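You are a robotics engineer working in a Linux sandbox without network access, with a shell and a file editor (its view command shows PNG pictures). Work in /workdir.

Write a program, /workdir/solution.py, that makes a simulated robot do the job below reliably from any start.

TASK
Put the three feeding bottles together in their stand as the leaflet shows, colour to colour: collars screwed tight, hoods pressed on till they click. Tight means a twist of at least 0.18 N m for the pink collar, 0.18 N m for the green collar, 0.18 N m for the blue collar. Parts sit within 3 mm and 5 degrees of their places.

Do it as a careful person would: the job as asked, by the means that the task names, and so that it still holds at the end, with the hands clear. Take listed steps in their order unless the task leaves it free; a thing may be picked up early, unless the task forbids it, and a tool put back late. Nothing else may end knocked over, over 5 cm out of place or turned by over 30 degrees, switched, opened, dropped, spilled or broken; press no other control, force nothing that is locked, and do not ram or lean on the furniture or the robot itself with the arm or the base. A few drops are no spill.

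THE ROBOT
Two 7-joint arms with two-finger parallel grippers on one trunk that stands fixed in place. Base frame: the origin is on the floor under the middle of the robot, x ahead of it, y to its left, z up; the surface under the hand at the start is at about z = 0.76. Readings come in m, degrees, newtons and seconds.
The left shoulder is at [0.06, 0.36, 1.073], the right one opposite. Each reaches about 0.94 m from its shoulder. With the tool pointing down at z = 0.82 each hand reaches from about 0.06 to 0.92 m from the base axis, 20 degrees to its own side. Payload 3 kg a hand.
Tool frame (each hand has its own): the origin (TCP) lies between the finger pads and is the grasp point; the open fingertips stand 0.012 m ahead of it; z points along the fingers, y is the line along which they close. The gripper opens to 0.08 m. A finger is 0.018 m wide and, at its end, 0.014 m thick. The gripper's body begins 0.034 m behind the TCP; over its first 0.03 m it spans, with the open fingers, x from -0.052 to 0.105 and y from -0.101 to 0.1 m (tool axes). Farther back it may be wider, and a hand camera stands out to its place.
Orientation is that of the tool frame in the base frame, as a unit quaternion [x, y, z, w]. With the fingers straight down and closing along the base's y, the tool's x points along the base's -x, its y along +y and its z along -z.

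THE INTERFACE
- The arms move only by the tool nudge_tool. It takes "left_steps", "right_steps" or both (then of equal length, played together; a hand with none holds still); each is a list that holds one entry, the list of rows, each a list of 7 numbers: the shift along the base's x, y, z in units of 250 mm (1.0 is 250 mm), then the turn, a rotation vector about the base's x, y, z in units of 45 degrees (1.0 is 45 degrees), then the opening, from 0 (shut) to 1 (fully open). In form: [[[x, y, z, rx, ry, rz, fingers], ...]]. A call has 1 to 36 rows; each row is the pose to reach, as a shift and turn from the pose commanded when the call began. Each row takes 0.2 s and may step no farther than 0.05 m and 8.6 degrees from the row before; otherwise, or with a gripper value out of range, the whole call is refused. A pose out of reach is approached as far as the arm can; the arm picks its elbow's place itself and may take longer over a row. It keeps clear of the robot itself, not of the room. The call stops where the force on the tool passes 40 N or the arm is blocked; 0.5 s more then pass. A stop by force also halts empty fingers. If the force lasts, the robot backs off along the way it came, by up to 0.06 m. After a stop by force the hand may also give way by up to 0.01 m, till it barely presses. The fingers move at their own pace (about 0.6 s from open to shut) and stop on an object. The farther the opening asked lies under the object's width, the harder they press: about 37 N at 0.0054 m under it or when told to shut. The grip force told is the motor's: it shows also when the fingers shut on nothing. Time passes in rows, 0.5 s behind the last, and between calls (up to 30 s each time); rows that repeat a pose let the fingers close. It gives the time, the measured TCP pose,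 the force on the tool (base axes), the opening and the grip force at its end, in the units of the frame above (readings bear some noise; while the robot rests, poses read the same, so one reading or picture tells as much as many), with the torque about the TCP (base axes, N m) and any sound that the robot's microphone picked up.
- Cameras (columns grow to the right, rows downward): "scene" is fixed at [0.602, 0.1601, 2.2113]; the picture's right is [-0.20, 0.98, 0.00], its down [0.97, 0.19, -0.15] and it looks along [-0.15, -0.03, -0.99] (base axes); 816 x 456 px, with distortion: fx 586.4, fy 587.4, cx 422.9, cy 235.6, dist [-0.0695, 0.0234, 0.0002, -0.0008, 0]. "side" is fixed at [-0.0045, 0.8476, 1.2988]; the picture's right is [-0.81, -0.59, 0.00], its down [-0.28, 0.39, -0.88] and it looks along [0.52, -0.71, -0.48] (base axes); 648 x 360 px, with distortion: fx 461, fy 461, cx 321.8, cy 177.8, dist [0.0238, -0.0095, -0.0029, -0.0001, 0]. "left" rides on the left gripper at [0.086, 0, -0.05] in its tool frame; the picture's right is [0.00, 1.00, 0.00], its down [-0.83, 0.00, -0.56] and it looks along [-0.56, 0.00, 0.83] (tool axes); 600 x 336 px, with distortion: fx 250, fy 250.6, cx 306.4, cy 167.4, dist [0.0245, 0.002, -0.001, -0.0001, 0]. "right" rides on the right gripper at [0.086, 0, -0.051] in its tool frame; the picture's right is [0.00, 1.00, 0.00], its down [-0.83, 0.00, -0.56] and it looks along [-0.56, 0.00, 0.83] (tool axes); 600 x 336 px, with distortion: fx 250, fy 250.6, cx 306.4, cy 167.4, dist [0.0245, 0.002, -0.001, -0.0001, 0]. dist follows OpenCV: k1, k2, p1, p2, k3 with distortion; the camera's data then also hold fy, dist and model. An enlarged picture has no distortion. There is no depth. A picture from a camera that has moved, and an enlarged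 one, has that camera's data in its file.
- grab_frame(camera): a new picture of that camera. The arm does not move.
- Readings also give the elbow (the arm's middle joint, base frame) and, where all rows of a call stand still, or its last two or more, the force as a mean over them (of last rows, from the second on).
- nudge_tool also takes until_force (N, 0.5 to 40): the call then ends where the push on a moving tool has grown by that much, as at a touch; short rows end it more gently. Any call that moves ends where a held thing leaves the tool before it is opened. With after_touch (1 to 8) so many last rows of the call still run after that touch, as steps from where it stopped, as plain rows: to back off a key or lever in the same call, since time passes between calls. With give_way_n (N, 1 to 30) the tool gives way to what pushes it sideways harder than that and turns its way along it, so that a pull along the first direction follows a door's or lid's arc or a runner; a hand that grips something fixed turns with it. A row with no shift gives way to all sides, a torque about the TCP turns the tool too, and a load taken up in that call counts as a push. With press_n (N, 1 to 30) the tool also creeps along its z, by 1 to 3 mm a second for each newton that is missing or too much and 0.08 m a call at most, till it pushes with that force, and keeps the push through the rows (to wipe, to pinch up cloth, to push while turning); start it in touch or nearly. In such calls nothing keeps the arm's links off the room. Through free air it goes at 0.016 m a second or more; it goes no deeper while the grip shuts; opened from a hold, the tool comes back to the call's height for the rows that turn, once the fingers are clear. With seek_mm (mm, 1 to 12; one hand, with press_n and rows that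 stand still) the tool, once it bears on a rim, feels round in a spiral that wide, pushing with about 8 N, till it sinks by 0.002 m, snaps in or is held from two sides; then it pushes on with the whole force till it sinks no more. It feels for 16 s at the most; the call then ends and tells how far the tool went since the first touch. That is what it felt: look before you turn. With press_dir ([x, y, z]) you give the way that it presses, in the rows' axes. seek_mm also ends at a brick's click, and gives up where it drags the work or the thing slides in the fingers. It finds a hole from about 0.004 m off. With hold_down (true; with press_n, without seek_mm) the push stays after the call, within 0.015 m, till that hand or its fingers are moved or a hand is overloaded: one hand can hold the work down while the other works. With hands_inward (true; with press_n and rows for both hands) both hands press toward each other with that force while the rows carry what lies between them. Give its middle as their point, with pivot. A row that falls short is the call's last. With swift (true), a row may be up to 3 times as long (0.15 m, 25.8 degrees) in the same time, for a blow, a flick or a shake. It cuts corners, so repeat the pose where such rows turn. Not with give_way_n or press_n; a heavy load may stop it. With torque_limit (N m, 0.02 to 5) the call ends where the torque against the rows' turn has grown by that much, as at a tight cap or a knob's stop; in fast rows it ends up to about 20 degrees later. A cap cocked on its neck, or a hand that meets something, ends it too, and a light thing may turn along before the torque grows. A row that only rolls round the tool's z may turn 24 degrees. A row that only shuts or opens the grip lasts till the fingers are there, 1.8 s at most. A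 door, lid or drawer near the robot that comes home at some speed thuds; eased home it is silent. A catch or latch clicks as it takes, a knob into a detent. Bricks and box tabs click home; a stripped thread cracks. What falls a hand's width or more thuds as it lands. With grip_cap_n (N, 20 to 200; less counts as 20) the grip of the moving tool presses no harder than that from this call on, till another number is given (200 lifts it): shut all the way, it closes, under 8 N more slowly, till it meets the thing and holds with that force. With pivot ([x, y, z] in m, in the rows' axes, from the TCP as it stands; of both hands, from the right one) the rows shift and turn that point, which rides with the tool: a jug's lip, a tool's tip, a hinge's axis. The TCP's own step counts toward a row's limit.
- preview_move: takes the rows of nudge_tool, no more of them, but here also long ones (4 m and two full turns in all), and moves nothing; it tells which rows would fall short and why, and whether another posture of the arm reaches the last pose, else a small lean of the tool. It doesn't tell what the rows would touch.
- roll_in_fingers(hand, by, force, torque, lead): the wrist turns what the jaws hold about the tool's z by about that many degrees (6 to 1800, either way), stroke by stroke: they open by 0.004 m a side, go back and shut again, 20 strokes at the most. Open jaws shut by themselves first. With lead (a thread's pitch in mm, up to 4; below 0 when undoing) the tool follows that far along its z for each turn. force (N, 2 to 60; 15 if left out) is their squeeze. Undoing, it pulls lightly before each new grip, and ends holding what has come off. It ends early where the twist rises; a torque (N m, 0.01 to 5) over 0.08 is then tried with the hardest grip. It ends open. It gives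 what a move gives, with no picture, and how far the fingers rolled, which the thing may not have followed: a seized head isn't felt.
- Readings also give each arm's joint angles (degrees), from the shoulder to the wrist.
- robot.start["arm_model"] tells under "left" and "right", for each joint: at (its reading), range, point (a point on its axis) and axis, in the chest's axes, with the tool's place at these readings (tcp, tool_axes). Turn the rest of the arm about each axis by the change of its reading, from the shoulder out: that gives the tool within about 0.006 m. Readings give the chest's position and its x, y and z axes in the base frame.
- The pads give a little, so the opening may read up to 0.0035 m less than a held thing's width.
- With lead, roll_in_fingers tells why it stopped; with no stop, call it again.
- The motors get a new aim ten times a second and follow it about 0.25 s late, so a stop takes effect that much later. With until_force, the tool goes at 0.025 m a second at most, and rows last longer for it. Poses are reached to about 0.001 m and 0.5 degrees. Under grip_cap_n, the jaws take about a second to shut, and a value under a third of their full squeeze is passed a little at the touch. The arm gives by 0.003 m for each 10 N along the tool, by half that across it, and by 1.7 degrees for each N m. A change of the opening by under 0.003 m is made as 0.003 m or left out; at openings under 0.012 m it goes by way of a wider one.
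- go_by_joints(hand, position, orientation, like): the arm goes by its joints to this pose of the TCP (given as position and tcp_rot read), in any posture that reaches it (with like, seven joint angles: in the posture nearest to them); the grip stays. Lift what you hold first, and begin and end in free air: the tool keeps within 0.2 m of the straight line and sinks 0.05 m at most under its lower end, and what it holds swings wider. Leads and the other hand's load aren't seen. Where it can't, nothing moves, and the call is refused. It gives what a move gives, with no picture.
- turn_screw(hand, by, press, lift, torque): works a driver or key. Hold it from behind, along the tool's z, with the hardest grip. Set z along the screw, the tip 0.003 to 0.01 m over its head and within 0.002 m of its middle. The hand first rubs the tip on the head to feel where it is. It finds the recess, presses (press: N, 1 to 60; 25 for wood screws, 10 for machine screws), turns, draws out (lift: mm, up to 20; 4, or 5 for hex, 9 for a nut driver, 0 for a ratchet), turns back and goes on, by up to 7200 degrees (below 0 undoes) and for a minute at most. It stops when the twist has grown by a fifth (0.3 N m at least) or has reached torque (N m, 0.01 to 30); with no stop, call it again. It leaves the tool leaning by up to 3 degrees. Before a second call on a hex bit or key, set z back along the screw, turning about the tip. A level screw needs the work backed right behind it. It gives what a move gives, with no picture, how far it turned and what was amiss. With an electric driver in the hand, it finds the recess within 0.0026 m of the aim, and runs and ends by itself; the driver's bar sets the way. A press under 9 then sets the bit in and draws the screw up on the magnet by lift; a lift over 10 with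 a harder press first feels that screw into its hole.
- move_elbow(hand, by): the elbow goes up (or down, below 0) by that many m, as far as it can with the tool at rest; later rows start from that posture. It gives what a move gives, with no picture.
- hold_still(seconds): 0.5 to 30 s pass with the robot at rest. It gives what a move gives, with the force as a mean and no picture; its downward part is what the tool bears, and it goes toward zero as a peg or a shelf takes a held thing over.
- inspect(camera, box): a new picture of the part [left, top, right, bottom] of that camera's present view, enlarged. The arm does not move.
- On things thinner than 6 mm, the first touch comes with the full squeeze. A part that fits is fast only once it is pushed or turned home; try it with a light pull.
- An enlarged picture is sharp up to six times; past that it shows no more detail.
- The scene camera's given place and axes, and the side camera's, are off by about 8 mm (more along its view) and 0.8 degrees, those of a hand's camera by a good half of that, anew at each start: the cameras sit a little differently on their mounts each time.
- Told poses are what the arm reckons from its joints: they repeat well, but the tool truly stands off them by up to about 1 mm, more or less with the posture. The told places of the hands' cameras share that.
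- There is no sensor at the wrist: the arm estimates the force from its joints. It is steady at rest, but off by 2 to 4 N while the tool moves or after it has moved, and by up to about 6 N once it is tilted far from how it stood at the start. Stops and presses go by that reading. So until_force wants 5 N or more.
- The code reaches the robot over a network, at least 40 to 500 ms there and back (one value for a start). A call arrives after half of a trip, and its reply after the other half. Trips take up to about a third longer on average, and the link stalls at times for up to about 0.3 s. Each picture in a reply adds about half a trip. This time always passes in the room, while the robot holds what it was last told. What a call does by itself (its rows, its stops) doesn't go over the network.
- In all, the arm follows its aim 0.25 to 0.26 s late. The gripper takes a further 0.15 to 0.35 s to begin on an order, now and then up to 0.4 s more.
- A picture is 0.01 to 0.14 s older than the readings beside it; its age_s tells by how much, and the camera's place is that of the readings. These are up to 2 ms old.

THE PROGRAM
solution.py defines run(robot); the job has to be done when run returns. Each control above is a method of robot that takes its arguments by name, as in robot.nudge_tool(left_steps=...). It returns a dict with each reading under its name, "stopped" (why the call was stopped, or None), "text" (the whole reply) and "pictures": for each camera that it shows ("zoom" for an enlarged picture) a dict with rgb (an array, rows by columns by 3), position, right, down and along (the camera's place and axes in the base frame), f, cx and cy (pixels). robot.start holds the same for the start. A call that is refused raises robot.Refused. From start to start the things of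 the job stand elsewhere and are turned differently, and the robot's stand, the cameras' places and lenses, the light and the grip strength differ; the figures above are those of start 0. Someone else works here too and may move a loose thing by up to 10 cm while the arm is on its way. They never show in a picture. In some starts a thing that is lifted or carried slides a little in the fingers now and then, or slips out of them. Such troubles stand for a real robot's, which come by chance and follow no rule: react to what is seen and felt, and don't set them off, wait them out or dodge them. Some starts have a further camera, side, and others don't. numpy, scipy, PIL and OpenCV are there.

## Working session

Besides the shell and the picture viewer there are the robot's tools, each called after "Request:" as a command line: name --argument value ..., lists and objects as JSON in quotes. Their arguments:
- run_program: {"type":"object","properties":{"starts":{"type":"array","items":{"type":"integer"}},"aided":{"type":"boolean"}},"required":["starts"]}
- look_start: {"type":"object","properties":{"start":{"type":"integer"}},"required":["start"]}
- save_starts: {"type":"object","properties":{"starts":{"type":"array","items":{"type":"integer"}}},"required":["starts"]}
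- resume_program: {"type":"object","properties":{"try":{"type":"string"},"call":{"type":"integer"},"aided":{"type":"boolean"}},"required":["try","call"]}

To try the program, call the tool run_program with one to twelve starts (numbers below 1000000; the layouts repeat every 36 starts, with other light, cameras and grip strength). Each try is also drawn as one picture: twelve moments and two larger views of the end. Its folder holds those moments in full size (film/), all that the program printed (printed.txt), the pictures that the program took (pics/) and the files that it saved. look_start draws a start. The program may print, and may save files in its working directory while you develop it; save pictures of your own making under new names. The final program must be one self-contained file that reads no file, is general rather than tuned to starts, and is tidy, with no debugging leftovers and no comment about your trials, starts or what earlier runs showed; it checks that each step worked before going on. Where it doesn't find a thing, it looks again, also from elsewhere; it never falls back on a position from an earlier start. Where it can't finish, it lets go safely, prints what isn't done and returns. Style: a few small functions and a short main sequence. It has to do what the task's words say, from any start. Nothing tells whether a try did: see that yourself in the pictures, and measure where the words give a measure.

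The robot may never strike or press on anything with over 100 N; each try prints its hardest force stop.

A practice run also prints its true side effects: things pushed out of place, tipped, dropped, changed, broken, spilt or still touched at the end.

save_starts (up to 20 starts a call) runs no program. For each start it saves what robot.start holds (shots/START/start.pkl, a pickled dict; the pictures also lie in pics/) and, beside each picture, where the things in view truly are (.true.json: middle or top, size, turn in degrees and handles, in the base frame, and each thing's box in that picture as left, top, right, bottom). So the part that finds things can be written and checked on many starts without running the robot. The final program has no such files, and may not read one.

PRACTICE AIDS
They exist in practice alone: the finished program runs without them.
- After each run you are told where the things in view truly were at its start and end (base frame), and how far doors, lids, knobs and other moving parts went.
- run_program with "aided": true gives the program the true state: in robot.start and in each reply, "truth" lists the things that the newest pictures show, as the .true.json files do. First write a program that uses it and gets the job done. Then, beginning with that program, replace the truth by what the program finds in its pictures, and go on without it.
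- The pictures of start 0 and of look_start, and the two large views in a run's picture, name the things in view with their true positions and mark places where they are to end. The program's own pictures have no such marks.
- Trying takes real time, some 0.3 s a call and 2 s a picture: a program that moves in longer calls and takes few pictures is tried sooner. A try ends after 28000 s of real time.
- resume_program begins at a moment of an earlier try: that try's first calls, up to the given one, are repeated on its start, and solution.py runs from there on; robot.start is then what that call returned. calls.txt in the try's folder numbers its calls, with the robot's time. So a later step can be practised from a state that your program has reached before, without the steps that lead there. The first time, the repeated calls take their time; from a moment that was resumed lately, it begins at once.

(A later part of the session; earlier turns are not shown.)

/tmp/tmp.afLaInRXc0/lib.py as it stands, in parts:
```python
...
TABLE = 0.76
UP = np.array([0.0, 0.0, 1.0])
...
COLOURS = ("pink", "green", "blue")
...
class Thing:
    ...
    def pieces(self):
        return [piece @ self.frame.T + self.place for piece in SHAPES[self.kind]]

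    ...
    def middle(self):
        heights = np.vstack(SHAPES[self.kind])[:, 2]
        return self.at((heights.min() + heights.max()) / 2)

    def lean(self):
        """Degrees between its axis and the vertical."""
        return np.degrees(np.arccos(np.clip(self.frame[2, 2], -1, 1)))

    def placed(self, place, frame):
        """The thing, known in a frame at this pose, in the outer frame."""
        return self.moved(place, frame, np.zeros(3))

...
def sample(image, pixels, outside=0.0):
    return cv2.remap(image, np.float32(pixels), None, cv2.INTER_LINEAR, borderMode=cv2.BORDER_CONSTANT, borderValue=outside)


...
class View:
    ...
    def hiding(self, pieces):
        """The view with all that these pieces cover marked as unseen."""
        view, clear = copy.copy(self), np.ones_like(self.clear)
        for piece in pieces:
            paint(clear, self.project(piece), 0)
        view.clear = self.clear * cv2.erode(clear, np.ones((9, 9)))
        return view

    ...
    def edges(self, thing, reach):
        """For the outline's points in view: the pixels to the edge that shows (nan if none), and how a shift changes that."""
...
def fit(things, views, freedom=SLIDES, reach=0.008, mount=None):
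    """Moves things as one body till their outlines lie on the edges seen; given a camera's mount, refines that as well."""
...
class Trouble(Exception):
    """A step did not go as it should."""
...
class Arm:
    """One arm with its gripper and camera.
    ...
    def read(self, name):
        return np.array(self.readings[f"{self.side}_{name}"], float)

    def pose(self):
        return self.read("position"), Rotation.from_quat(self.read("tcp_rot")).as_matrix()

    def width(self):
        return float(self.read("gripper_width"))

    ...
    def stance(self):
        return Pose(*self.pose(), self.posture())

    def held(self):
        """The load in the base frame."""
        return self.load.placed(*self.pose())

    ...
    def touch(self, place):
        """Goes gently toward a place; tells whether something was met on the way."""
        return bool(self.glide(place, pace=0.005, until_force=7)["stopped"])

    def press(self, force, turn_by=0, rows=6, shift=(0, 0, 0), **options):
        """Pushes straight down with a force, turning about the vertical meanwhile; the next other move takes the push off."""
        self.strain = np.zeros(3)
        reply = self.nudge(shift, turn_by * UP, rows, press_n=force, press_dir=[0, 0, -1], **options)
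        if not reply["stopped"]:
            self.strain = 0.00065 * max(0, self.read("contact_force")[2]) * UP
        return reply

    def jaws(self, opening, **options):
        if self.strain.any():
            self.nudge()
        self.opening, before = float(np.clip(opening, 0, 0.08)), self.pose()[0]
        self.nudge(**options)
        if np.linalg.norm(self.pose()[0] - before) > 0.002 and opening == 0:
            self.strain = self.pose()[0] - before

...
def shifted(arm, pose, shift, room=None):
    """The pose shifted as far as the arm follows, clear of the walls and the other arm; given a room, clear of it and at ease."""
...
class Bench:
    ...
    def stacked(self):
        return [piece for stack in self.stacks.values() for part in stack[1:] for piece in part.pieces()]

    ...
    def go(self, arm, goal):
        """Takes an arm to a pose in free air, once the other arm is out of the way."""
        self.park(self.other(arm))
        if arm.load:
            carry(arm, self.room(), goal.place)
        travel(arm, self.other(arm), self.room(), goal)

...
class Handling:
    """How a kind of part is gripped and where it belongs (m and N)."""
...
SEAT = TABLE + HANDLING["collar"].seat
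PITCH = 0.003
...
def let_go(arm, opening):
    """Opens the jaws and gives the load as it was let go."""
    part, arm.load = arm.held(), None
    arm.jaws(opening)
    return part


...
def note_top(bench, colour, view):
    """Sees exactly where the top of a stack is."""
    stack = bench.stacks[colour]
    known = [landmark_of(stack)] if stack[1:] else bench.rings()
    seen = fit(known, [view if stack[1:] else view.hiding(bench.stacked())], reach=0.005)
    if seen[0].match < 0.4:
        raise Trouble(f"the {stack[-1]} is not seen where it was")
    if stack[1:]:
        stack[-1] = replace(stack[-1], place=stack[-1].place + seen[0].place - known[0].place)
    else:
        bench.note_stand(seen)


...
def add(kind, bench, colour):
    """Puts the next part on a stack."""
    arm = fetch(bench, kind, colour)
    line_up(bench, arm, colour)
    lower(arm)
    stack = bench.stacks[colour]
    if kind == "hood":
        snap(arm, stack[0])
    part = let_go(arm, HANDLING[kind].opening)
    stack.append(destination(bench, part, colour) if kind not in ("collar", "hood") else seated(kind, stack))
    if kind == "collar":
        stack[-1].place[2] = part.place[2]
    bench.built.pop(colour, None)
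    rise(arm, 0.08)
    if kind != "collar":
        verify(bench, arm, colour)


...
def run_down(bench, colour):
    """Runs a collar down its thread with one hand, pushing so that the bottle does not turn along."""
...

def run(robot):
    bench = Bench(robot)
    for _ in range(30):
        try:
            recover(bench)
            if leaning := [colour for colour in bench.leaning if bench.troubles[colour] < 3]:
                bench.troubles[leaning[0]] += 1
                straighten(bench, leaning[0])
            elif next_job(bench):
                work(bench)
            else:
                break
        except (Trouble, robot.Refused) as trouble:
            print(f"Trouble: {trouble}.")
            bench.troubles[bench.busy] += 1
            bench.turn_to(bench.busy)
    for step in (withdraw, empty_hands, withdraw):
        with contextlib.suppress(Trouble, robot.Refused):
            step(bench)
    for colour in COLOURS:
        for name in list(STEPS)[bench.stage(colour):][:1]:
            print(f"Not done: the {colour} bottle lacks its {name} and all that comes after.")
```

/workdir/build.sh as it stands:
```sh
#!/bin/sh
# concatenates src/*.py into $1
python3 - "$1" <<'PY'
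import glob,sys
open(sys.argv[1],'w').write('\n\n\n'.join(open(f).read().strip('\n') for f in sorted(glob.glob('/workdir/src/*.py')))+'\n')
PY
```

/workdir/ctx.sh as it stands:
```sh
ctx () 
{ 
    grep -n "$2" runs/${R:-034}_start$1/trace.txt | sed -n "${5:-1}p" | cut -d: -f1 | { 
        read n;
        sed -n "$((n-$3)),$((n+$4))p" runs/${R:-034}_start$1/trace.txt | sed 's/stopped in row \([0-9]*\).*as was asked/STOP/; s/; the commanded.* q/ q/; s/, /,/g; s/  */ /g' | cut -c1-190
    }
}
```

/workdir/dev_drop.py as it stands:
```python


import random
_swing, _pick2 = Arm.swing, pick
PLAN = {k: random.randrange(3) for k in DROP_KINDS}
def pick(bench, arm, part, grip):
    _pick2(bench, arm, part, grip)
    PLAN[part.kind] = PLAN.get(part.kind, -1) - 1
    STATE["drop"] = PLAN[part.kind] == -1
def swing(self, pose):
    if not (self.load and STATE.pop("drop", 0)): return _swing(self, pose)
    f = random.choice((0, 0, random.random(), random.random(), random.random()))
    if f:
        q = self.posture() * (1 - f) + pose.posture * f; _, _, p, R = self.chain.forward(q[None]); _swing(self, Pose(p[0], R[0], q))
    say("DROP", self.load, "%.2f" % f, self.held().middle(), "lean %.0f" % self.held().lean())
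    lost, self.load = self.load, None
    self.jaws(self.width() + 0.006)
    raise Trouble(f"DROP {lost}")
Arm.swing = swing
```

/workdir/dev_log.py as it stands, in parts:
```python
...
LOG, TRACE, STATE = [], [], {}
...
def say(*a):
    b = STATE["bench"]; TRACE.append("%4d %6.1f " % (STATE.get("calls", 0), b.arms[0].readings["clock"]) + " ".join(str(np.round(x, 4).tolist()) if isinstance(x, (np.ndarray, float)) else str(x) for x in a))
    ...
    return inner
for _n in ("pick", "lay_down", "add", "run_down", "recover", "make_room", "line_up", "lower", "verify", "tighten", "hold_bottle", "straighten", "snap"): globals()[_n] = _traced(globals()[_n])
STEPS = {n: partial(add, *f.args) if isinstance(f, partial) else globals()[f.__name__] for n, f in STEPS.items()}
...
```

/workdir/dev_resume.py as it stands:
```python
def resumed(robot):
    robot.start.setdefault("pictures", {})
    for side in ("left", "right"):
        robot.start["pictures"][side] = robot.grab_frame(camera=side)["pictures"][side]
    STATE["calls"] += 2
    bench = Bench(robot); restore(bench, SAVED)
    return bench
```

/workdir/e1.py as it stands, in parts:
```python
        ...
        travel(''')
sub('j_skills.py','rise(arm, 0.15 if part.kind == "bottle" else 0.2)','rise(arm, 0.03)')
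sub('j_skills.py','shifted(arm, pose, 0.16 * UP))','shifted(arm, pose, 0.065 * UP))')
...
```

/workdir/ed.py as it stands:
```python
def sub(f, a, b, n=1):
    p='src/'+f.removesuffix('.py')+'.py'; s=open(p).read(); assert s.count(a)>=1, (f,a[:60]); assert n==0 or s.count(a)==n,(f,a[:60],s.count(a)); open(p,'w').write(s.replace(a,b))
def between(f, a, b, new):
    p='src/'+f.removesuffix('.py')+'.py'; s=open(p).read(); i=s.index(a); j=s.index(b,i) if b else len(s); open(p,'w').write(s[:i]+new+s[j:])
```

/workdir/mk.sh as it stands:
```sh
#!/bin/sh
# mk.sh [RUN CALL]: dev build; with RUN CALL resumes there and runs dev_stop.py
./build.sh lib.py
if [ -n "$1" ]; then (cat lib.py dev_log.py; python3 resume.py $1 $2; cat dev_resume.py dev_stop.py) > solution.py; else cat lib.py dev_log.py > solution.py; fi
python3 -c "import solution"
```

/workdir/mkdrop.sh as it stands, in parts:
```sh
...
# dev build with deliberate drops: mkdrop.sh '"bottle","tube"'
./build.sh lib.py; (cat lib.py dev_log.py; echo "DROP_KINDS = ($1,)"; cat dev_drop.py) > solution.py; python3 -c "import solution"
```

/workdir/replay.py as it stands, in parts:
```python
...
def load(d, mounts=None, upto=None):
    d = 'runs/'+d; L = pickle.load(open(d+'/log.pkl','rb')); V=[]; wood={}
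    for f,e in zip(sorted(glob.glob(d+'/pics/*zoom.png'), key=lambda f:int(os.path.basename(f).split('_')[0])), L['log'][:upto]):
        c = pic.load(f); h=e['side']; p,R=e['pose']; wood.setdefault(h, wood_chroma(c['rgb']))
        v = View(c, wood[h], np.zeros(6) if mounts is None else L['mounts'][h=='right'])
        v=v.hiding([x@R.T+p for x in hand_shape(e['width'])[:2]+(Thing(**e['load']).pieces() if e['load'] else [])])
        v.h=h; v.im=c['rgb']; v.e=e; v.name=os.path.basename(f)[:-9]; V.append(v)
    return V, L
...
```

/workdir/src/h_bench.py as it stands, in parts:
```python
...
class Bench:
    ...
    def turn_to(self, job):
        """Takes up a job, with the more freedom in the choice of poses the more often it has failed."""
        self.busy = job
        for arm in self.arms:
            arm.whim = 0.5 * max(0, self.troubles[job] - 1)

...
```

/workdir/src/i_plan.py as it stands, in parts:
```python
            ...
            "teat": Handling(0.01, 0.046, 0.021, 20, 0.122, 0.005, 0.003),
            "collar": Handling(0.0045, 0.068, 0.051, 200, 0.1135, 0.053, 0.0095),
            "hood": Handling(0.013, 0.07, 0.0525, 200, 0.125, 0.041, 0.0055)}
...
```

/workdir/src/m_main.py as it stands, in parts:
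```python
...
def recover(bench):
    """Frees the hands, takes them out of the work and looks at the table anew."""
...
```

```bash
cd /workdir; . ./ctx.sh; ctx 61 "!! the part slipped" 14 1 1 | sed 's/ q \[.*//'; ctx 61 "!! the part slipped" 9 1 3| sed 's/ q \[.*//'; ctx 64 "!! the part slipped" 12 1| sed 's/ q \[.*//'; ctx 70 "== run_down" 0 32 | sed 's/ q \[.*//'
```

```text
 412 790.4 l press {'press_n': 20,'torque_limit': 1.0} [0.4679,0.0829,0.904] F [-0.2,1.7,21.4] Tz -0.06 0.06 w 0.0456
 413 791.6 l jaws [0.4651,0.084,0.908] F [-0.1,0.0,1.3] Tz 0.01 w 0.0456
 414 793.2 l jaws [0.4651,0.084,0.9085] F [-0.5,0.1,2.0] Tz -0.06 w 0.0636
 415 795.8 l release_collar [0.4649,0.0838,0.9105] F [-1.5,1.0,1.6] Tz -0.14 w 0.0636
 416 797.0 l take_collar [0.4656,0.0833,0.9054] F [0.0,1.0,0.9] Tz -0.01 w 0.0636
 417 799.3 l jaws [0.4656,0.0832,0.9055] F [0.4,1.3,0.4] Tz 0.02 w 0.0468
 418 802.5 l press {'press_n': 20,'torque_limit': 1.0} [0.468,0.0829,0.903] F [-2.2,3.9,19.9] Tz -0.04 0.04 w 0.0468
 419 803.7 l jaws [0.4658,0.0837,0.9065] F [0.4,1.8,-0.3] Tz 0.01 w 0.0468
 420 805.7 l jaws [0.4658,0.0836,0.9066] F [0.1,2.5,0.6] Tz -0.06 w 0.0639
 421 808.3 l release_collar [0.4658,0.0839,0.9082] F [-1.6,1.8,0.0] Tz -0.02 w 0.0639
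 422 809.6 l take_collar [0.4649,0.0842,0.9043] F [-0.4,1.7,0.8] Tz 0.01 w 0.0639
 423 811.8 l jaws [0.465,0.0839,0.9048] F [-0.3,1.5,1.2] Tz 0.04 w 0.045
 424 815.0 l press {'press_n': 20,'torque_limit': 1.0} [0.4674,0.083,0.9028] F [0.5,2.9,18.7] Tz -0.01 0.08 w 0.045
 425 816.1 l jaws [0.4646,0.0842,0.9062] F [-0.7,1.5,0.7] Tz 0.03 w 0.0351 stopped in row 2 (left hand): the held thing left the tool
 425 816.1 !! the part slipped out of the fingers
 425 816.1 == recover
 470 895.6 == run_down green
 471 902.5 r go [0.4666,0.0845,0.98] F [-1.1,-3.3,-0.3] Tz 0.05 w 0.0636
 472 902.5 look 98 right confirm
 473 904.1 r jaws [0.4666,0.0845,0.98] F [-1.1,-3.2,-0.2] Tz 0.07 w 0.0636
 474 905.8 r run_down [0.4668,0.0841,0.9049] F [-1.4,-1.4,0.8] Tz 0.09 w 0.0636
 475 907.0 r take_collar [0.4661,0.085,0.9019] F [0.5,-0.5,0.4] Tz -0.05 w 0.0636
 476 909.1 r jaws [0.4665,0.0849,0.9024] F [-0.3,-1.5,1.2] Tz -0.04 w 0.0462
 477 912.3 r press {'press_n': 20,'torque_limit': 1.0} [0.4671,0.0847,0.901] F [-0.8,-6.4,21.9] Tz 0.29 0.03 w 0.0462
 478 913.4 r jaws [0.4659,0.0837,0.9057] F [-0.6,-0.1,2.1] Tz 0.14 w 0.0282 stopped in row 2 (right hand): the held thing left the tool
 478 913.4 !! the part slipped out of the fingers
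 478 913.4 == recover
 407 682.3 r press {'press_n': 20,'torque_limit': 1.0} [0.5813,0.2059,0.8986] F [-4.5,-2.7,19.7] Tz 0.03 0.01 w 0.0456
 408 683.3 r jaws [0.5803,0.2045,0.8988] F [-0.6,1.5,0.4] Tz -0.08 w 0.0456
 409 684.7 r jaws [0.5801,0.2037,0.8967] F [-0.5,0.3,-2.5] Tz -0.11 w 0.0636
 410 687.1 r release_collar [0.5805,0.2034,0.8989] F [-0.3,1.0,-1.8] Tz -0.08 w 0.0636
 411 688.1 r take_collar [0.5791,0.2046,0.8997] F [-0.3,0.6,-1.8] Tz -0.09 w 0.0636
 412 690.2 r jaws [0.5794,0.2045,0.9] F [-1.1,1.0,-1.5] Tz -0.08 w 0.0468
 413 693.2 r press {'press_n': 20,'torque_limit': 1.0} [0.581,0.2054,0.8976] F [-4.6,-5.0,20.2] Tz 0.01 -0.02 w 0.0468
 414 694.2 r jaws [0.5794,0.2047,0.8978] F [-1.0,-0.4,-0.1] Tz -0.06 w 0.0468
 415 695.6 r jaws [0.5794,0.2045,0.8974] F [-0.7,-1.0,0.3] Tz -0.04 w 0.0639
 416 698.0 r release_collar [0.5796,0.2044,0.899] F [-0.8,1.0,0.4] Tz -0.15 w 0.0639
 417 699.0 r take_collar [0.5806,0.2044,0.8985] F [-1.1,1.5,1.0] Tz -0.12 w 0.0639
 418 701.0 r jaws [0.5837,0.2033,0.9067] F [-0.2,-0.3,-1.0] Tz -0.16 w 0.0 stopped in row 2 (right hand): the held thing left the tool
 418 701.0 !! the part slipped out of the fingers
 418 701.0 == recover
 330 596.3 == run_down blue
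 331 600.5 r go [0.4862,0.063,0.9846] F [-0.1,0.7,0.2] Tz 0.02 w 0.0638
 332 600.5 look 76 right confirm
 333 602.0 r jaws [0.4862,0.063,0.9844] F [-0.1,0.6,0.2] Tz 0.02 w 0.0638
 334 603.7 r run_down [0.4871,0.0623,0.9098] F [-0.6,0.4,0.3] Tz -0.03 w 0.0638
 335 604.9 r take_collar [0.4858,0.0629,0.9055] F [-0.8,0.0,0.6] Tz -0.05 w 0.0638
 336 606.9 r jaws [0.4857,0.063,0.9055] F [-0.8,0.2,0.6] Tz -0.01 w 0.0467
 337 610.1 r press {'press_n': 20,'torque_limit': 1.0} [0.4865,0.0652,0.9025] F [-4.5,-0.6,19.1] Tz -0.11 -0.07 w 0.0467
 338 611.2 r jaws [0.4858,0.0627,0.9037] F [-1.4,2.5,-0.7] Tz 0.06 w 0.0467
 339 612.8 r jaws [0.4854,0.0621,0.9044] F [-0.7,0.2,-1.5] Tz -0.04 w 0.0638
 340 615.3 r release_collar [0.4858,0.0628,0.9062] F [-1.9,-0.2,-0.1] Tz -0.13 w 0.0638
 341 616.5 r take_collar [0.4866,0.0626,0.9041] F [-0.2,0.5,-1.2] Tz 0.0 w 0.0638
 342 618.5 r jaws [0.4866,0.0624,0.9043] F [0.9,1.0,-1.9] Tz 0.02 w 0.0458
 343 621.6 r press {'press_n': 20,'torque_limit': 1.0} [0.4871,0.0645,0.9021] F [-3.6,-0.1,19.4] Tz -0.02 0.0 w 0.0456
 344 622.8 r jaws [0.4863,0.0625,0.9032] F [-0.2,0.6,-0.2] Tz -0.04 w 0.0456
 345 624.3 r jaws [0.4861,0.0625,0.9033] F [-0.6,0.0,-0.3] Tz -0.02 w 0.0637
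 346 626.9 r release_collar [0.4859,0.0624,0.9053] F [1.0,0.5,-1.0] Tz -0.13 w 0.0637
 347 628.0 r take_collar [0.4872,0.0623,0.9033] F [-0.3,0.2,-0.4] Tz -0.12 w 0.0637
 348 630.1 r jaws [0.4871,0.0623,0.9033] F [0.3,0.3,-0.8] Tz 0.02 w 0.0467
 349 633.2 r press {'press_n': 20,'torque_limit': 1.0} [0.4877,0.0642,0.9014] F [-4.4,-1.9,19.9] Tz 0.09 -0.06 w 0.0467
 350 634.4 r jaws [0.4868,0.0628,0.9029] F [-1.1,0.1,-1.5] Tz -0.1 w 0.0467
 351 635.7 r jaws [0.4869,0.0628,0.903] F [-1.0,0.0,-1.5] Tz -0.11 w 0.0638
 352 638.2 r release_collar [0.4872,0.062,0.9058] F [-0.1,-0.7,-1.5] Tz -0.06 w 0.0638
 353 639.3 r take_collar [0.486,0.0634,0.9014] F [-0.8,0.3,-0.8] Tz 0.08 w 0.0638
 354 641.6 r jaws [0.486,0.0634,0.9014] F [-0.8,0.3,-0.8] Tz 0.1 w 0.0456
 355 644.7 r press {'press_n': 20,'torque_limit': 1.0} [0.4868,0.0656,0.899] F [-5.5,-0.3,20.4] Tz 0.05 -0.15 w 0.0454
 356 645.9 r jaws [0.4858,0.0634,0.9013] F [-1.6,-1.4,-0.1] Tz -0.11 w 0.0454
 357 647.4 r jaws [0.4859,0.0634,0.9015] F [-1.5,-1.8,-0.1] Tz -0.11 w 0.0635
 358 649.9 r release_collar [0.4864,0.0633,0.9034] F [0.6,-0.9,0.4] Tz -0.07 w 0.0635
 359 651.1 r take_collar [0.4864,0.0625,0.9004] F [-1.6,0.2,0.6] Tz 0.05 w 0.0635
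 360 652.9 r jaws [0.4864,0.0625,0.9005] F [-1.7,0.4,0.8] Tz 0.03 w 0.0467
 361 656.0 r press {'press_n': 20,'torque_limit': 1.0} [0.4862,0.065,0.8996] F [-4.5,-0.4,18.8] Tz 0.11 -0.18 w 0.0467
 362 657.2 r jaws [0.4856,0.0628,0.9007] F [-2.0,1.9,0.0] Tz 0.04 w 0.0467
```

```bash
cd /workdir; . ./ctx.sh; grep -n "passed its limit" runs/034*/trace.txt | cut -c1-130; ctx 65 "passed its limit" 16 3 | sed 's/ q \[.*//'; cat v/fkT.txt
```

```text
runs/034_start60/trace.txt:599: 428  727.9   r press {'press_n': 20, 'torque_limit': 1.0} [0.4355, 0.1371, 0.8967] F [1.0, -2.7, 2
runs/034_start64/trace.txt:930: 598 1033.1   l press {'press_n': 25, 'torque_limit': 2} [0.5799, 0.1173, 0.8968] F [-1.5, 1.0, 3.1
runs/034_start65/trace.txt:886: 645 1136.7   l jaws  [0.528, 0.1958, 0.8967] F [-1.8, 0.4, 1.2] Tz -0.18  w 0.0467 stopped in row 
runs/034_start65/trace.txt:887: 645 1136.7 !! stopped in row 1 (left hand): the force on the tool passed its limit at 40 N (the re
runs/034_start66/trace.txt:859: 620 1205.3   r press {'press_n': 24, 'torque_limit': 2} [0.4368, 0.0175, 0.9077] F [-0.9, -1.3, 2.
 629 1106.3 == hold_bottle right cost 1.4 open 0.072 pink bottle
 630 1111.9 r go [0.4808,0.1956,0.9678] F [-0.9,-2.4,-2.6] Tz 0.01 w 0.0705
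 631 1111.9 look 151 right confirm
 632 1113.1 r jaws [0.481,0.1958,0.9674] F [-0.6,-2.6,-2.9] Tz -0.01 w 0.0705
 633 1114.9 r hold_bottle [0.4814,0.1942,0.867] F [-0.5,-2.1,-2.9] Tz -0.02 w 0.0705
 634 1117.3 r hold_bottle [0.514,0.1966,0.8454] F [-1.5,-2.7,-2.4] Tz 0.0 w 0.0705
 635 1119.4 r jaws [0.5139,0.1967,0.845] F [-1.1,-2.6,-2.5] Tz -0.03 w 0.0526
 636 1123.2 l tighten [0.5253,0.197,1.0397] F [2.5,0.4,-0.1] Tz -0.03 w 0.0636
 637 1124.2 l jaws [0.5253,0.197,1.0397] F [2.3,0.5,-0.2] Tz -0.03 w 0.0636
 638 1126.2 l tighten [0.526,0.1967,0.9286] F [1.3,-0.5,-0.9] Tz -0.02 w 0.0636
 639 1127.4 l take_collar [0.525,0.1975,0.8991] F [2.0,0.2,0.0] Tz 0.04 w 0.0636
 640 1129.3 l jaws [0.5251,0.1972,0.8992] F [2.7,-1.3,-0.4] Tz 0.19 w 0.0467
 641 1130.9 l press {'press_n': 25,'torque_limit': 2} [0.526,0.1965,0.8976] F [-1.7,0.8,23.7] Tz 0.02 0.07 w 0.0467
 642 1132.4 l press {'press_n': 25,'torque_limit': 0.45} [0.5265,0.1964,0.8974] F [1.2,1.0,1.5] Tz 0.22 -0.16 w 0.0467 stopped in row 3 (left hand): the torque grew by the amount asked
 643 1134.0 l press {'press_n': 25,'torque_limit': 2} [0.5275,0.196,0.8972] F [-5.5,3.6,23.7] Tz 0.06 0.07 w 0.0467
 644 1136.0 l press {'press_n': 25,'torque_limit': 2} [0.5278,0.1957,0.8963] F [-4.5,1.8,25.5] Tz 0.28 -0.25 w 0.0467
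 645 1136.7 l jaws [0.528,0.1958,0.8967] F [-1.8,0.4,1.2] Tz -0.18 w 0.0467 stopped in row 1 (left hand): the force on the tool passed its limit at 40 N (the readings
 645 1136.7 !! stopped in row 1 (left hand): the force on the tool passed its limit at 40 N (the readings are from after the stop); the commanded pose is now the measured one
 645 1136.7 == recover
 646 1138.1 l jaws [0.5277,0.196,0.8957] F [2.4,-0.3,-0.9] Tz -0.01 w 0.0648
0 sim 222 real 12 []
1 sim 210 real 11 []
2 sim 219 real 13 []
3 sim 225 real 13 []
4 sim 225 real 14 []
```

```bash
cd /workdir; python3 - <<'E'
from ed import *
sub('f_arm','0.00065 * max','0.0006 * max')
sub('i_plan','Handling(0.0045, 0.068, 0.051','Handling(0.0045, 0.066, 0.051')
sub('j_skills','''    seen = fit(known, [view if stack[1:] else view.hiding(bench.stacked())], reach=0.005)
''','''    view = view if stack[1:] else view.hiding(bench.stacked())
    if sum(len(view.edges(thing, 2)[0]) for thing in known) < 30:
        return
    seen = fit(known, [view], reach=0.005)
''')
sub('j_skills','"""Sees exactly where the top of a stack is."""','"""Sees exactly where the top of a stack is, unless the load hides it."""')
sub('j_skills','stack[-1].place[2] = part.place[2]','stack[-1].place[2] = min(part.place[2], SEAT + 2 * PITCH)')
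sub('m_main','''def run(robot):''','''def put_aside(bench):
    """Lowers whatever is still held till it touches, and lets it go."""
    for arm in bench.arms:
        if arm.load:
            arm.touch(shifted(arm, arm.stance(), (TABLE - np.vstack(arm.held().pieces())[:, 2].min()) * UP).place)
            let_go(arm, 0.08)


def run(robot):''')
sub('m_main','(withdraw, empty_hands, withdraw)','(withdraw, empty_hands, put_aside, withdraw)')
s=open('dev_log.py').read()
s=s.replace('"straighten", "snap")','"straighten", "snap", "hand_over")')
open('dev_log.py','w').write(s)
open('dev_drop.py','w').write('''

import random
_order2, _pick2 = Arm.order, pick
PLAN = {k: sorted(random.sample(range(3), DROP_KINDS.count(k))) for k in set(DROP_KINDS)}
DONE = set()
_line_up2 = line_up
def line_up(bench, arm, colour):
    k = arm.load.kind; key = (k, colour)
    STATE["drop"] = key not in DONE and COLOURS.index(colour) in PLAN.get(k, ()); DONE.add(key)
    try: return _line_up2(bench, arm, colour)
    finally: STATE["drop"] = False
def order(self, control, **kw):
    if not (self.load and STATE.get("drop")): return _order2(self, control, **kw)
    low = np.vstack(self.held().pieces())[:, 2].min() - TABLE; key = self.side + "_steps"
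    last = sys._getframe(2).f_code.co_name == "line_up" or sys._getframe(3).f_code.co_name == "line_up"
    if not last and random.random() > (0.1 if low < 0.05 else 0.3): return _order2(self, control, **kw)
    STATE["drop"] = False; lost, self.load = self.load, None; self.opening = self.width() + 0.003
    if control == "nudge_tool" and not last:
        rows = kw[key][0]; k = random.randrange(len(rows)); rows = [r[:6] + [self.opening / 0.08 * (i >= k - 2)] for i, r in enumerate(rows[:k + 2])]
        _order2(self, control, **{key: [rows]})
    self.jaws(self.opening)
    part = lost.placed(*self.pose()); say("DROP", lost, part.middle(), "lean %.0f" % part.lean()); print("DROP", lost, part.middle().round(2))
    raise Trouble(f"DROP {lost}")
Arm.order = order
''')
E
./build.sh lib.py; cat v/fkT.txt
```

```text
0 sim 222 real 12 []
1 sim 210 real 11 []
2 sim 219 real 13 []
3 sim 225 real 13 []
4 sim 225 real 14 []
5 sim 225 real 14 []
6 sim 213 real 12 []
```

```bash
cd /workdir; cat resume.py dev_stop.py; cat dev_resume.py | cut -c1-200 | head -20; sed -n 300,312p runs/034_start62/calls.txt | cut -c1-150
```

```text
"""resume.py RUN CALL -> prints dev code that restores the bench as it was after that call"""
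import pickle,sys,base64,zlib
S=pickle.load(open(f'runs/{sys.argv[1]}/log.pkl','rb'))['states']; s=S[min(k for k in S if k>=int(sys.argv[2]))]
print('import base64,zlib\nSAVED=pickle.loads(zlib.decompress(base64.b64decode(%r)))\nSTATE["calls"]=%s'%(base64.b64encode(zlib.compress(s)),sys.argv[2]))
def dev_run(robot):
    bench = resumed(robot); arm = bench.arms[0]
    rise(arm, 0.1)
    a, b = arm.posture(), arm.home.posture
    path = np.linspace(a, b, 13)
    places, frames = arm.chain.forward(path)[2:]
    print(np.round(places, 3).tolist(), strays(arm, np.linspace(a, b, 30)))
    print(np.round(bench.room().margin(arm, path, arm.width(), arm.load), 3))
    for k in (12, 6, 3, 1, 12, 2, 12, 3, 12, 4, 12, 6, 12):
        ok = arm.swing(Pose(places[k], frames[k], path[k]))
        print(k, ok, np.round(np.degrees(arm.posture())).tolist(), np.round(np.degrees(path[k])).tolist())
        if ok and k == 12: break
def resumed(robot):
    robot.start.setdefault("pictures", {})
    for side in ("left", "right"):
        robot.start["pictures"][side] = robot.grab_frame(camera=side)["pictures"][side]
    STATE["calls"] += 2
    bench = Bench(robot); restore(bench, SAVED)
    return bench
300 541.7 s nudge_tool
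301 543.4 s nudge_tool
302 544.9 s nudge_tool
303 546.6 s nudge_tool
304 547.9 s nudge_tool
305 549.8 s nudge_tool
306 552.9 s go_by_joints
307 555.8 s go_by_joints
308 556.0 s inspect
309 559.0 s go_by_joints
310 559.2 s inspect
311 561.3 s go_by_joints
312 561.5 s inspect
```

```bash
cd /workdir; cat > dev_stop.py <<'E'
def dev_run(robot):
    bench = resumed(robot); bench.turn_to((3, "green"))
    for _ in range(3):
        try:
            recover(bench)
            add("collar", bench, "green")
            run_down(bench, "green")
            break
        except (Trouble, robot.Refused) as trouble:
            print("Trouble", trouble); bench.troubles[bench.busy] += 1; bench.turn_to(bench.busy)
E
./mk.sh 034_start62 306
```

```text
(no output)
```

Request:
resume_program --try "034_start62" --call 306

```text
start 62: the program ran to its end; ended at 778 s after 125 calls; force stops 0; side effects: none; picture: runs/035_start62/film.png
truly, at the start (base frame, m): bottle stand middle [0.637, 0.171, 0.776], turned -99.0 degrees; pink feeding bottle middle [0.57, 0.601, 0.817], turned 46.0 degrees; vent tube middle [0.784, 0.418, 0.771], turned -75.0 degrees; teat middle [0.483, 0.03, 0.782], turned 18.0 degrees; green feeding bottle middle [0.47, 0.593, 0.817], turned -11.0 degrees; vent tube middle [0.441, 0.253, 0.771], turned 106.0 degrees; teat middle [0.409, 0.153, 0.782], turned -179.0 degrees; blue feeding bottle middle [0.486, 0.142, 0.817], turned 92.0 degrees; vent tube middle [0.448, 0.349, 0.771], turned -156.0 degrees; teat middle [0.774, -0.146, 0.782], turned -116.0 degrees; pink collar middle [0.571, -0.032, 0.769], turned 17.0 degrees; pink hood middle [0.663, -0.057, 0.785], turned -1.0 degrees; green collar middle [0.6, -0.261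, 0.769], turned -94.0 degrees; green hood middle [0.76, -0.257, 0.785], turned 160.0 degrees; blue collar middle [0.445, -0.121, 0.769], turned 60.0 degrees; blue hood middle [0.608, -0.145, 0.785], turned -113.0 degrees
truly, at the end (base frame, m): bottle stand middle [0.637, 0.171, 0.776], turned -99.0 degrees; pink feeding bottle middle [0.65, 0.255, 0.827], turned 18.0 degrees; vent tube middle [0.65, 0.254, 0.836], turned -105.0 degrees; teat middle [0.624, 0.086, 0.904], turned 31.0 degrees; green feeding bottle middle [0.636, 0.171, 0.827], turned -59.0 degrees; vent tube middle [0.623, 0.087, 0.836], turned -59.0 degrees; teat middle [0.637, 0.171, 0.904], turned -169.0 degrees; blue feeding bottle middle [0.623, 0.087, 0.827], turned 94.0 degrees; vent tube middle [0.636, 0.171, 0.836], turned 23.0 degrees; teat middle [0.65, 0.255, 0.904], turned -118.0 degrees; pink collar middle [0.571, -0.032, 0.769], turned 17.0 degrees; pink hood middle [0.663, -0.057, 0.785], turned -1.0 degrees; green collar middle [0.636, 0.171, 0.883], turned -56.0 degrees; green hood middle [0.76, -0.257, 0.785], turned 160.0 degrees; blue collar middle [0.623, 0.087, 0.889], turned 72.0 degrees; blue hood middle [0.608, -0.145, 0.785], turned -113.0 degrees
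Trouble something on the table has moved
real 400 sim 777.9
```

```bash
cd /workdir; sed 's/stopped in row \([0-9]*\).*as was asked/STOP/; s/; the commanded.* q/ q/; s/, /,/g; s/  */ /g' runs/035_start62/trace.txt | grep -v overview | cut -c1-170 | sed -n 12,125p; cat v/fkT.txt
```

```text
 318 567.4 fit revised pink collar moved [-1.8,1.1,3.7] turned 9.6 match 0.70 [0.6606,-0.0572,0.7734]
 318 567.4 fit revised pink collar moved [1.2,0.0,-3.0] turned 2.6 match 0.72 [0.6612,-0.0573,0.7666]
 318 567.4 fit revised pink collar moved [1.2,0.1,-3.0] turned 2.6 match 0.71 [0.6611,-0.0573,0.7666]
 318 567.4 fit revised pink collar moved [1.1,0.0,-3.1] turned 2.6 match 0.71 [0.6612,-0.0573,0.7666]
 318 567.4 fit revised green collar moved [-1.1,0.8,2.3] turned 3.8 match 0.75 [0.7581,-0.2578,0.772]
 318 567.4 fit revised green collar moved [-1.1,0.8,2.3] turned 3.6 match 0.75 [0.7581,-0.2578,0.772]
 318 567.4 fit revised green collar moved [-4.2,-8.8,11.9] turned 3.8 match 1.00 [0.5721,0.1478,0.7816]
 318 567.4 fit revised green collar moved [-2.3,3.6,0.5] turned 15.0 match 0.35 [0.7731,-0.2787,0.7702]
 318 567.4 fit revised green collar moved [1.1,-0.4,-2.5] turned 6.5 match 0.78 [0.7578,-0.257,0.7672]
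 318 567.4 fit revised green collar moved [1.1,-0.5,-2.4] turned 5.7 match 0.77 [0.7578,-0.2572,0.7673]
 318 567.4 fit revised green collar moved [-2.2,-4.0,7.5] turned 6.9 match 0.99 [0.5723,0.1477,0.7772]
 318 567.4 fit revised pink hood moved [-4.5,-3.7,-3.4] turned 20.8 match 0.66 [0.5645,-0.0361,0.7813]
 318 567.4 fit revised green hood moved [-1.5,1.5,11.2] turned 4.2 match 0.82 [0.5731,0.1486,0.7959]
 318 567.4 fit revised blue hood moved [-1.7,-0.5,0.8] turned 1.3 match 1.00 [0.6061,-0.1459,0.7856]
 318 567.4 == add collar green
 318 567.4 == pick left green collar cost 3.2 open 0.068
 319 574.1 l go [0.5708,0.1486,0.9854] F [1.5,0.4,-0.5] Tz 0.12 w 0.0461 q [50,1,-28,140,-6,18,17]
 320 574.1 look 5 left confirm
 321 576.6 l jaws [0.5703,0.1479,0.9857] F [1.6,0.5,-0.5] Tz 0.1 w 0.0678 q [50,1,-28,140,-6,18,17]
 322 579.1 l pick [0.5705,0.1484,0.8405] F [0.6,-0.4,-0.4] Tz 0.25 w 0.0678 q [38,22,-11,139,23,-2,-5]
 323 579.1 look 6 left pick
 323 579.1 fit pick green collar moved [0.5,-0.6,-1.5] turned 9.0 match 0.84 [0.5728,0.147,0.7756]
 323 579.1 fit pick green collar moved [-0.1,-0.1,0.0] turned 0.8 match 0.81 [0.5728,0.1469,0.7756]
 324 580.5 l pick [0.5694,0.1479,0.824] F [0.6,-0.3,-1.1] Tz 0.19 w 0.0678 q [39,25,-11,138,25,-4,-2]
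 325 583.2 l pick [0.5693,0.1474,0.7841] F [1.5,-0.7,-1.2] Tz 0.26 w 0.0678 q [33,31,-5,136,24,-9,-3]
 326 585.3 l jaws [0.5693,0.1475,0.784] F [1.6,-0.5,-1.2] Tz 0.27 w 0.0518 q [33,31,-5,136,24,-8,-3]
 327 586.6 l rise [0.5699,0.1472,0.8135] F [0.3,-0.5,-1.4] Tz 0.23 w 0.0518 q [38,27,-9,137,24,-5,-3]
 327 586.6 == lay_down left
 327 586.6 == hand_over left cost 0.4 open 0.080 cost 0.7 open 0.080
 328 589.0 l rise [0.5691,0.147,0.8544] F [1.3,-0.3,-0.6] Tz 0.32 w 0.0512 q [46,21,-19,139,23,0,-1]
 329 590.8 l rise [0.569,0.1472,0.9292] F [1.1,0.2,-1.4] Tz 0.15 w 0.0512 q [64,10,-39,141,8,10,11]
 330 592.4 l carry [0.4969,0.1078,0.9283] F [0.1,-0.5,-1.0] Tz 0.24 w 0.0512 q [84,3,-55,148,-23,10,43]
 331 594.8 l go [0.4367,0.2016,0.835] F [-1.1,0.8,-0.2] Tz 0.31 w 0.0512 q [45,13,-27,142,35,47,54]
 332 597.0 l go [0.4811,0.0998,0.9007] F [1.2,-0.2,-0.1] Tz 0.12 w 0.0512 q [7,23,1,136,92,84,65]
 333 600.5 r hand_over [0.4807,0.0036,0.8997] F [1.8,-1.4,1.3] Tz 0.41 w 0.055 q [24,27,-2,134,111,84,-26]
 334 602.0 r jaws [0.4802,0.0036,0.8998] F [1.2,-0.5,1.7] Tz 0.32 w 0.0749 q [24,27,-2,134,111,84,-27]
 335 602.0 look 7 left hand_over
 335 602.0 fit check_load green collar moved [0.0,0.7,3.8] turned 0.0 match 0.57 [0.0,0.0007,0.0134]
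 336 606.3 r hand_over [0.4804,0.0838,0.9003] F [1.0,0.0,0.3] Tz 0.19 w 0.0749 q [29,30,3,127,118,77,-25]
 337 608.3 r jaws [0.4792,0.0835,0.8993] F [-2.4,-0.3,0.6] Tz 0.12 w 0.0512 q [29,30,3,127,118,77,-25]
 338 609.8 l jaws [0.4806,0.0992,0.9007] F [1.9,0.3,1.0] Tz 0.05 w 0.0752 q [7,23,1,137,92,84,65]
 339 611.5 l hand_over [0.4872,0.1791,0.9066] F [0.9,0.8,-0.7] Tz 0.21 w 0.0752 q [1,23,-4,136,82,90,66]
 340 620.9 l park [0.3704,0.4998,1.1698] F [-1.4,0.6,-1.1] Tz 0.36 w 0.0752 q [-22,-34,0,135,-4,88,-22]
 341 622.2 r rise [0.4805,0.0837,0.9319] F [0.8,0.3,0.1] Tz 0.06 w 0.0512 q [28,26,3,128,118,76,-23]
 342 623.5 r carry [0.4667,0.0518,0.9325] F [0.3,0.8,0.7] Tz 0.09 w 0.0512 q [27,22,2,134,116,78,-24]
 343 627.4 r go [0.4659,0.0528,0.8435] F [0.9,0.5,-1.3] Tz -0.08 w 0.0512 q [44,26,1,120,-4,36,-42]
 344 627.4 look 8 right confirm
 344 627.4 !! something on the table has moved
 344 627.4 == recover
 345 629.0 r back_off [0.4661,0.0526,0.8829] F [1.4,0.3,-0.5] Tz -0.11 w 0.0512 q [44,21,2,120,-3,40,-42]
 346 630.8 r rise [0.4659,0.0529,0.9838] F [0.4,0.0,-0.7] Tz -0.08 w 0.0512 q [43,12,3,117,-2,53,-43]
 346 630.8 == lay_down right
 347 638.7 r go [0.4663,0.0526,0.8434] F [1.1,0.1,1.0] Tz 0.0 w 0.0512 q [43,26,3,120,-5,36,-41]
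 348 638.7 look 9 right confirm
 348 638.7 fit check_load green collar moved [-0.8,1.4,-4.3] turned 0.0 match 0.70 [-0.0008,0.0014,0.0026]
 348 638.7 fit check_load green collar moved [10.4,1.4,-4.7] turned 1.1 match 0.49 [0.0044,0.0014,-0.0013]
 348 638.7 fit check_load green collar moved [9.0,1.4,-6.6] turned 4.1 match 0.72 [0.0042,0.0014,-0.0018]
 348 638.7 fit check_load green collar moved [5.7,1.4,-9.5] turned 8.2 match 0.53 [0.0022,0.0014,-0.0035]
 348 638.7 fit check_load green collar moved [2.2,1.4,-4.7] turned 17.7 match 0.78 [0.0003,0.0014,0.002]
 348 638.7 fit check_load green collar moved [0.5,1.5,-5.0] turned 3.3 match 0.69 [0.0005,0.0015,0.0019]
 348 638.7 fit check_load green collar moved [-1.1,1.5,-4.6] turned 10.5 match 0.66 [0.0007,0.0015,0.0021]
 348 638.7 fit check_load green collar moved [-4.5,1.1,1.7] turned 15.6 match 0.45 [-0.0011,0.0011,0.0077]
 348 638.7 fit check_load green collar moved [-1.4,-0.5,6.5] turned 15.5 match 0.39 [0.0034,-0.0005,0.0114]
 348 638.7 fit check_load green collar moved [-7.3,1.3,3.3] turned 20.7 match 0.74 [-0.0013,0.0013,0.0068]
 348 638.7 fit check_load green collar moved [10.6,1.4,-11.3] turned 3.4 match 0.51 [0.0044,0.0014,-0.0009]
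 348 638.7 fit check_load green collar moved [8.9,1.4,-14.1] turned 0.7 match 0.53 [0.0038,0.0014,-0.0023]
 348 638.7 fit check_load green collar moved [6.3,1.4,-16.3] turned 1.6 match 0.47 [0.0026,0.0014,-0.0034]
 348 638.7 fit check_load green collar moved [2.4,1.5,-11.7] turned 17.7 match 0.78 [0.0003,0.0015,0.002]
 348 638.7 fit check_load green collar moved [0.6,1.4,-11.9] turned 2.7 match 0.77 [0.0003,0.0014,0.002]
 348 638.7 fit check_load green collar moved [-1.9,1.0,0.3] turned 13.2 match 0.40 [-0.0004,0.001,0.014]
 348 638.7 fit check_load green collar moved [-1.8,1.6,-0.3] turned 1.1 match 0.41 [0.0014,0.0016,0.0126]
 348 638.7 fit check_load green collar moved [-1.7,1.2,7.0] turned 4.0 match 0.33 [0.0029,0.0012,0.0188]
 348 638.7 fit check_load green collar moved [-13.5,1.2,7.8] turned 9.0 match 0.57 [-0.0078,0.0012,0.0183]
 349 640.4 r lay_down [0.466,0.052,0.8135] F [0.9,-0.2,0.0] Tz 0.08 w 0.0512 q [43,29,3,120,-5,33,-40]
 350 642.8 r touch [0.4658,0.0526,0.7781] F [-0.4,0.2,-1.8] Tz 0.01 w 0.0512 q [44,34,1,118,-4,29,-41]
 351 644.3 r jaws [0.4658,0.0526,0.7781] F [-0.3,0.3,-1.7] Tz -0.01 w 0.0691 q [44,34,1,118,-4,29,-41]
 352 645.8 r rise [0.4651,0.0522,0.8381] F [-0.6,-0.3,-0.3] Tz -0.04 w 0.0691 q [44,26,2,120,-4,35,-41]
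 353 645.8 look 10 right lay_down
 353 645.8 fit lay_down green collar moved [-1.1,-0.8,0.0] turned 0.0 match 0.98 [0.4647,0.0525,0.7697]
 354 648.4 r rise [0.4654,0.0524,0.9784] F [1.1,-0.5,-0.9] Tz 0.0 w 0.0691 q [42,12,4,117,-3,52,-42]
 355 649.6 r back_off [0.4654,0.0536,1.0181] F [1.6,-0.1,-1.0] Tz -0.16 w 0.0691 q [42,9,4,115,-2,58,-42]
 356 651.5 r rise [0.4654,0.0534,1.1184] F [0.0,0.0,-1.7] Tz -0.13 w 0.0691 q [41,5,5,106,-2,71,-43]
 357 653.7 r park [0.3799,-0.3097,1.1703] F [0.3,-0.7,-1.2] Tz -0.04 w 0.0691 q [8,-36,0,137,2,89,8]
 358 656.5 l go [0.5199,0.2009,1.1698] F [-0.7,0.1,0.7] Tz 0.24 w 0.0752 q [18,-7,0,111,3,86,18]
 360 659.7 l go [0.3704,0.5003,1.1703] F [0.0,-0.8,-0.7] Tz 0.28 w 0.0752 q [-22,-34,0,135,-4,88,-22]
 362 661.7 r go [0.5197,-0.1992,1.1701] F [1.0,-0.4,-1.3] Tz 0.0 w 0.0691 q [16,-7,1,111,3,86,17]
 364 663.8 r go [0.3597,-0.0198,1.1705] F [0.2,-0.3,0.3] Tz -0.02 w 0.0691 q [44,-15,2,119,8,83,44]
 366 666.1 r go [0.3797,-0.3101,1.1699] F [0.4,-0.6,-0.1] Tz -0.03 w 0.0691 q [8,-36,0,137,2,89,8]
 367 666.1 fit seen_top nipple moved [-0.1,0.3,0.0] turned 0.0 match 0.60 [0.6222,0.086,0.9096]
 367 666.1 fit seen_top teat moved [0.5,1.4,0.0] turned 0.0 match 0.82 [0.637,0.1719,0.9041]
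 367 666.1 fit seen_top teat moved [-1.2,-0.9,0.0] turned 0.0 match 0.74 [0.6496,0.2544,0.9041]
 367 666.1 fit revised pink collar moved [-1.3,0.3,3.1] turned 7.4 match 0.72 [0.6611,-0.0579,0.7727]
 367 666.1 fit revised pink collar moved [-1.3,0.3,3.0] turned 7.3 match 0.72 [0.6612,-0.0579,0.7727]
 367 666.1 fit revised pink collar moved [-2.8,1.9,2.9] turned 7.0 match 0.72 [0.6612,-0.0578,0.7726]
 367 666.1 fit revised pink collar moved [0.9,-0.2,-2.6] turned 3.8 match 0.73 [0.6611,-0.0576,0.7671]
 367 666.1 fit revised pink collar moved [1.2,0.3,-2.9] turned 3.6 match 0.73 [0.6613,-0.0576,0.7668]
 367 666.1 fit revised pink collar moved [1.2,0.2,-2.7] turned 4.0 match 0.73 [0.6612,-0.0576,0.7669]
 367 666.1 fit revised green collar moved [-1.4,1.0,3.0] turned 4.3 match 0.75 [0.7583,-0.2579,0.7726]
 367 666.1 fit revised green collar moved [-1.5,1.0,3.0] turned 4.4 match 0.75 [0.7583,-0.2579,0.7727]
 367 666.1 fit revised green collar moved [0.6,-0.0,-2.0] turned 7.3 match 0.76 [0.7579,-0.2572,0.7677]
 367 666.1 fit revised green collar moved [0.7,-0.1,-2.2] turned 7.7 match 0.76 [0.758,-0.2573,0.7675]
 367 666.1 fit revised pink hood moved [-4.0,-3.6,-2.0] turned 19.7 match 0.68 [0.5653,-0.0362,0.7827]
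 367 666.1 fit revised green hood moved [-1.0,3.0,-0.4] turned 10.9 match 0.63 [0.4634,0.0555,0.7844]
 367 666.1 == add collar green
 367 666.1 == pick left green collar cost 1.6 open 0.066
 368 672.1 l go [0.4643,0.0518,0.9761] F [-0.5,0.1,-0.9] Tz 0.33 w 0.0752 q [34,0,3,133,0,47,-22]
 369 672.1 look 16 left confirm
 370 673.9 l jaws [0.4644,0.0521,0.9762] F [-0.5,0.0,-0.9] Tz 0.33 w 0.0662 q [34,0,3,133,0,47,-22]
 371 676.4 l pick [0.4646,0.0515,0.8318] F [-0.8,-0.7,0.6] Tz 0.11 w 0.0662 q [37,18,0,136,1,26,-23]
 372 676.4 look 17 left pick
 372 676.4 fit pick green collar moved [0.5,-0.0,0.0] turned 0.0 match 1.00 [0.4651,0.052,0.7697]
 372 676.4 fit pick green collar moved [0.1,-0.1,0.0] turned 0.0 match 1.00 [0.4652,0.0519,0.7697]
 373 677.8 l pick [0.4652,0.0519,0.8166] F [-1.0,0.1,0.8] Tz 0.25 w 0.0662 q [38,21,0,135,0,25,-21]
 374 680.5 l pick [0.4653,0.0523,0.7762] F [0.0,-0.2,0.5] Tz 0.17 w 0.0662 q [37,27,0,134,0,19,-21]
0 sim 222 real 12 []
1 sim 210 real 11 []
2 sim 219 real 13 []
3 sim 225 real 13 []
4 sim 225 real 14 []
5 sim 225 real 14 []
6 sim 213 real 12 []
7 sim 213 real 13 []
8 sim 201 real 10 []
9 sim 219 real 13 []
10 sim 207 real 13 [] 
    r swing [tighten] room 40 other -2 x1 
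    r swing [tighten, withdraw, park] room 40 other -1 x1 
    l swing [tighten] room 40 other -3 x1 
    l swing [tighten, withdraw, park] room 40 other -3 x1
11 sim 219 real 23 []
12 sim 210 real 12 []
13 sim 219 real 11 []
14 sim 225 real 15 []
15 sim 186 real 16 []
16 sim 219 real 15 []
17 sim 228 real 11 []
18 sim 225 real 14 []
19 sim 344 real 219 [] 
    Trouble: no hand can hold the pink bottle.(5, pink) x4
20 sim 213 real 14 []
21 sim 228 real 12 []
22 sim 210 real 11 []
23 sim 90 real 74 [] 
    Trouble: there is no free way for the arm.(5, blue) x30 
    Not done: the pink bottle lacks its tight collar and all that comes after.(5, blue) x1 
    Not done: the green bottle lacks its tight collar and all that comes after.(5, blue) x1 
    Not done: the blue bottle lacks its tight collar and all that comes after.(5, blue) x1
24 sim 225 real 23 []
25 sim 226 real 12 []
26 sim 210 real 11 []
27 sim 213 real 10 []
28 sim 225 real 13 []
29 sim 225 real 11 []
30 sim 216 real 13 []
31 sim 216 real 11 []
32 sim 219 real 14 []
33 sim 269 real 17 [pink hood] ho0.2/0.3/0.0
34 sim 225 real 13 []
35 sim 225 real 14 []
```

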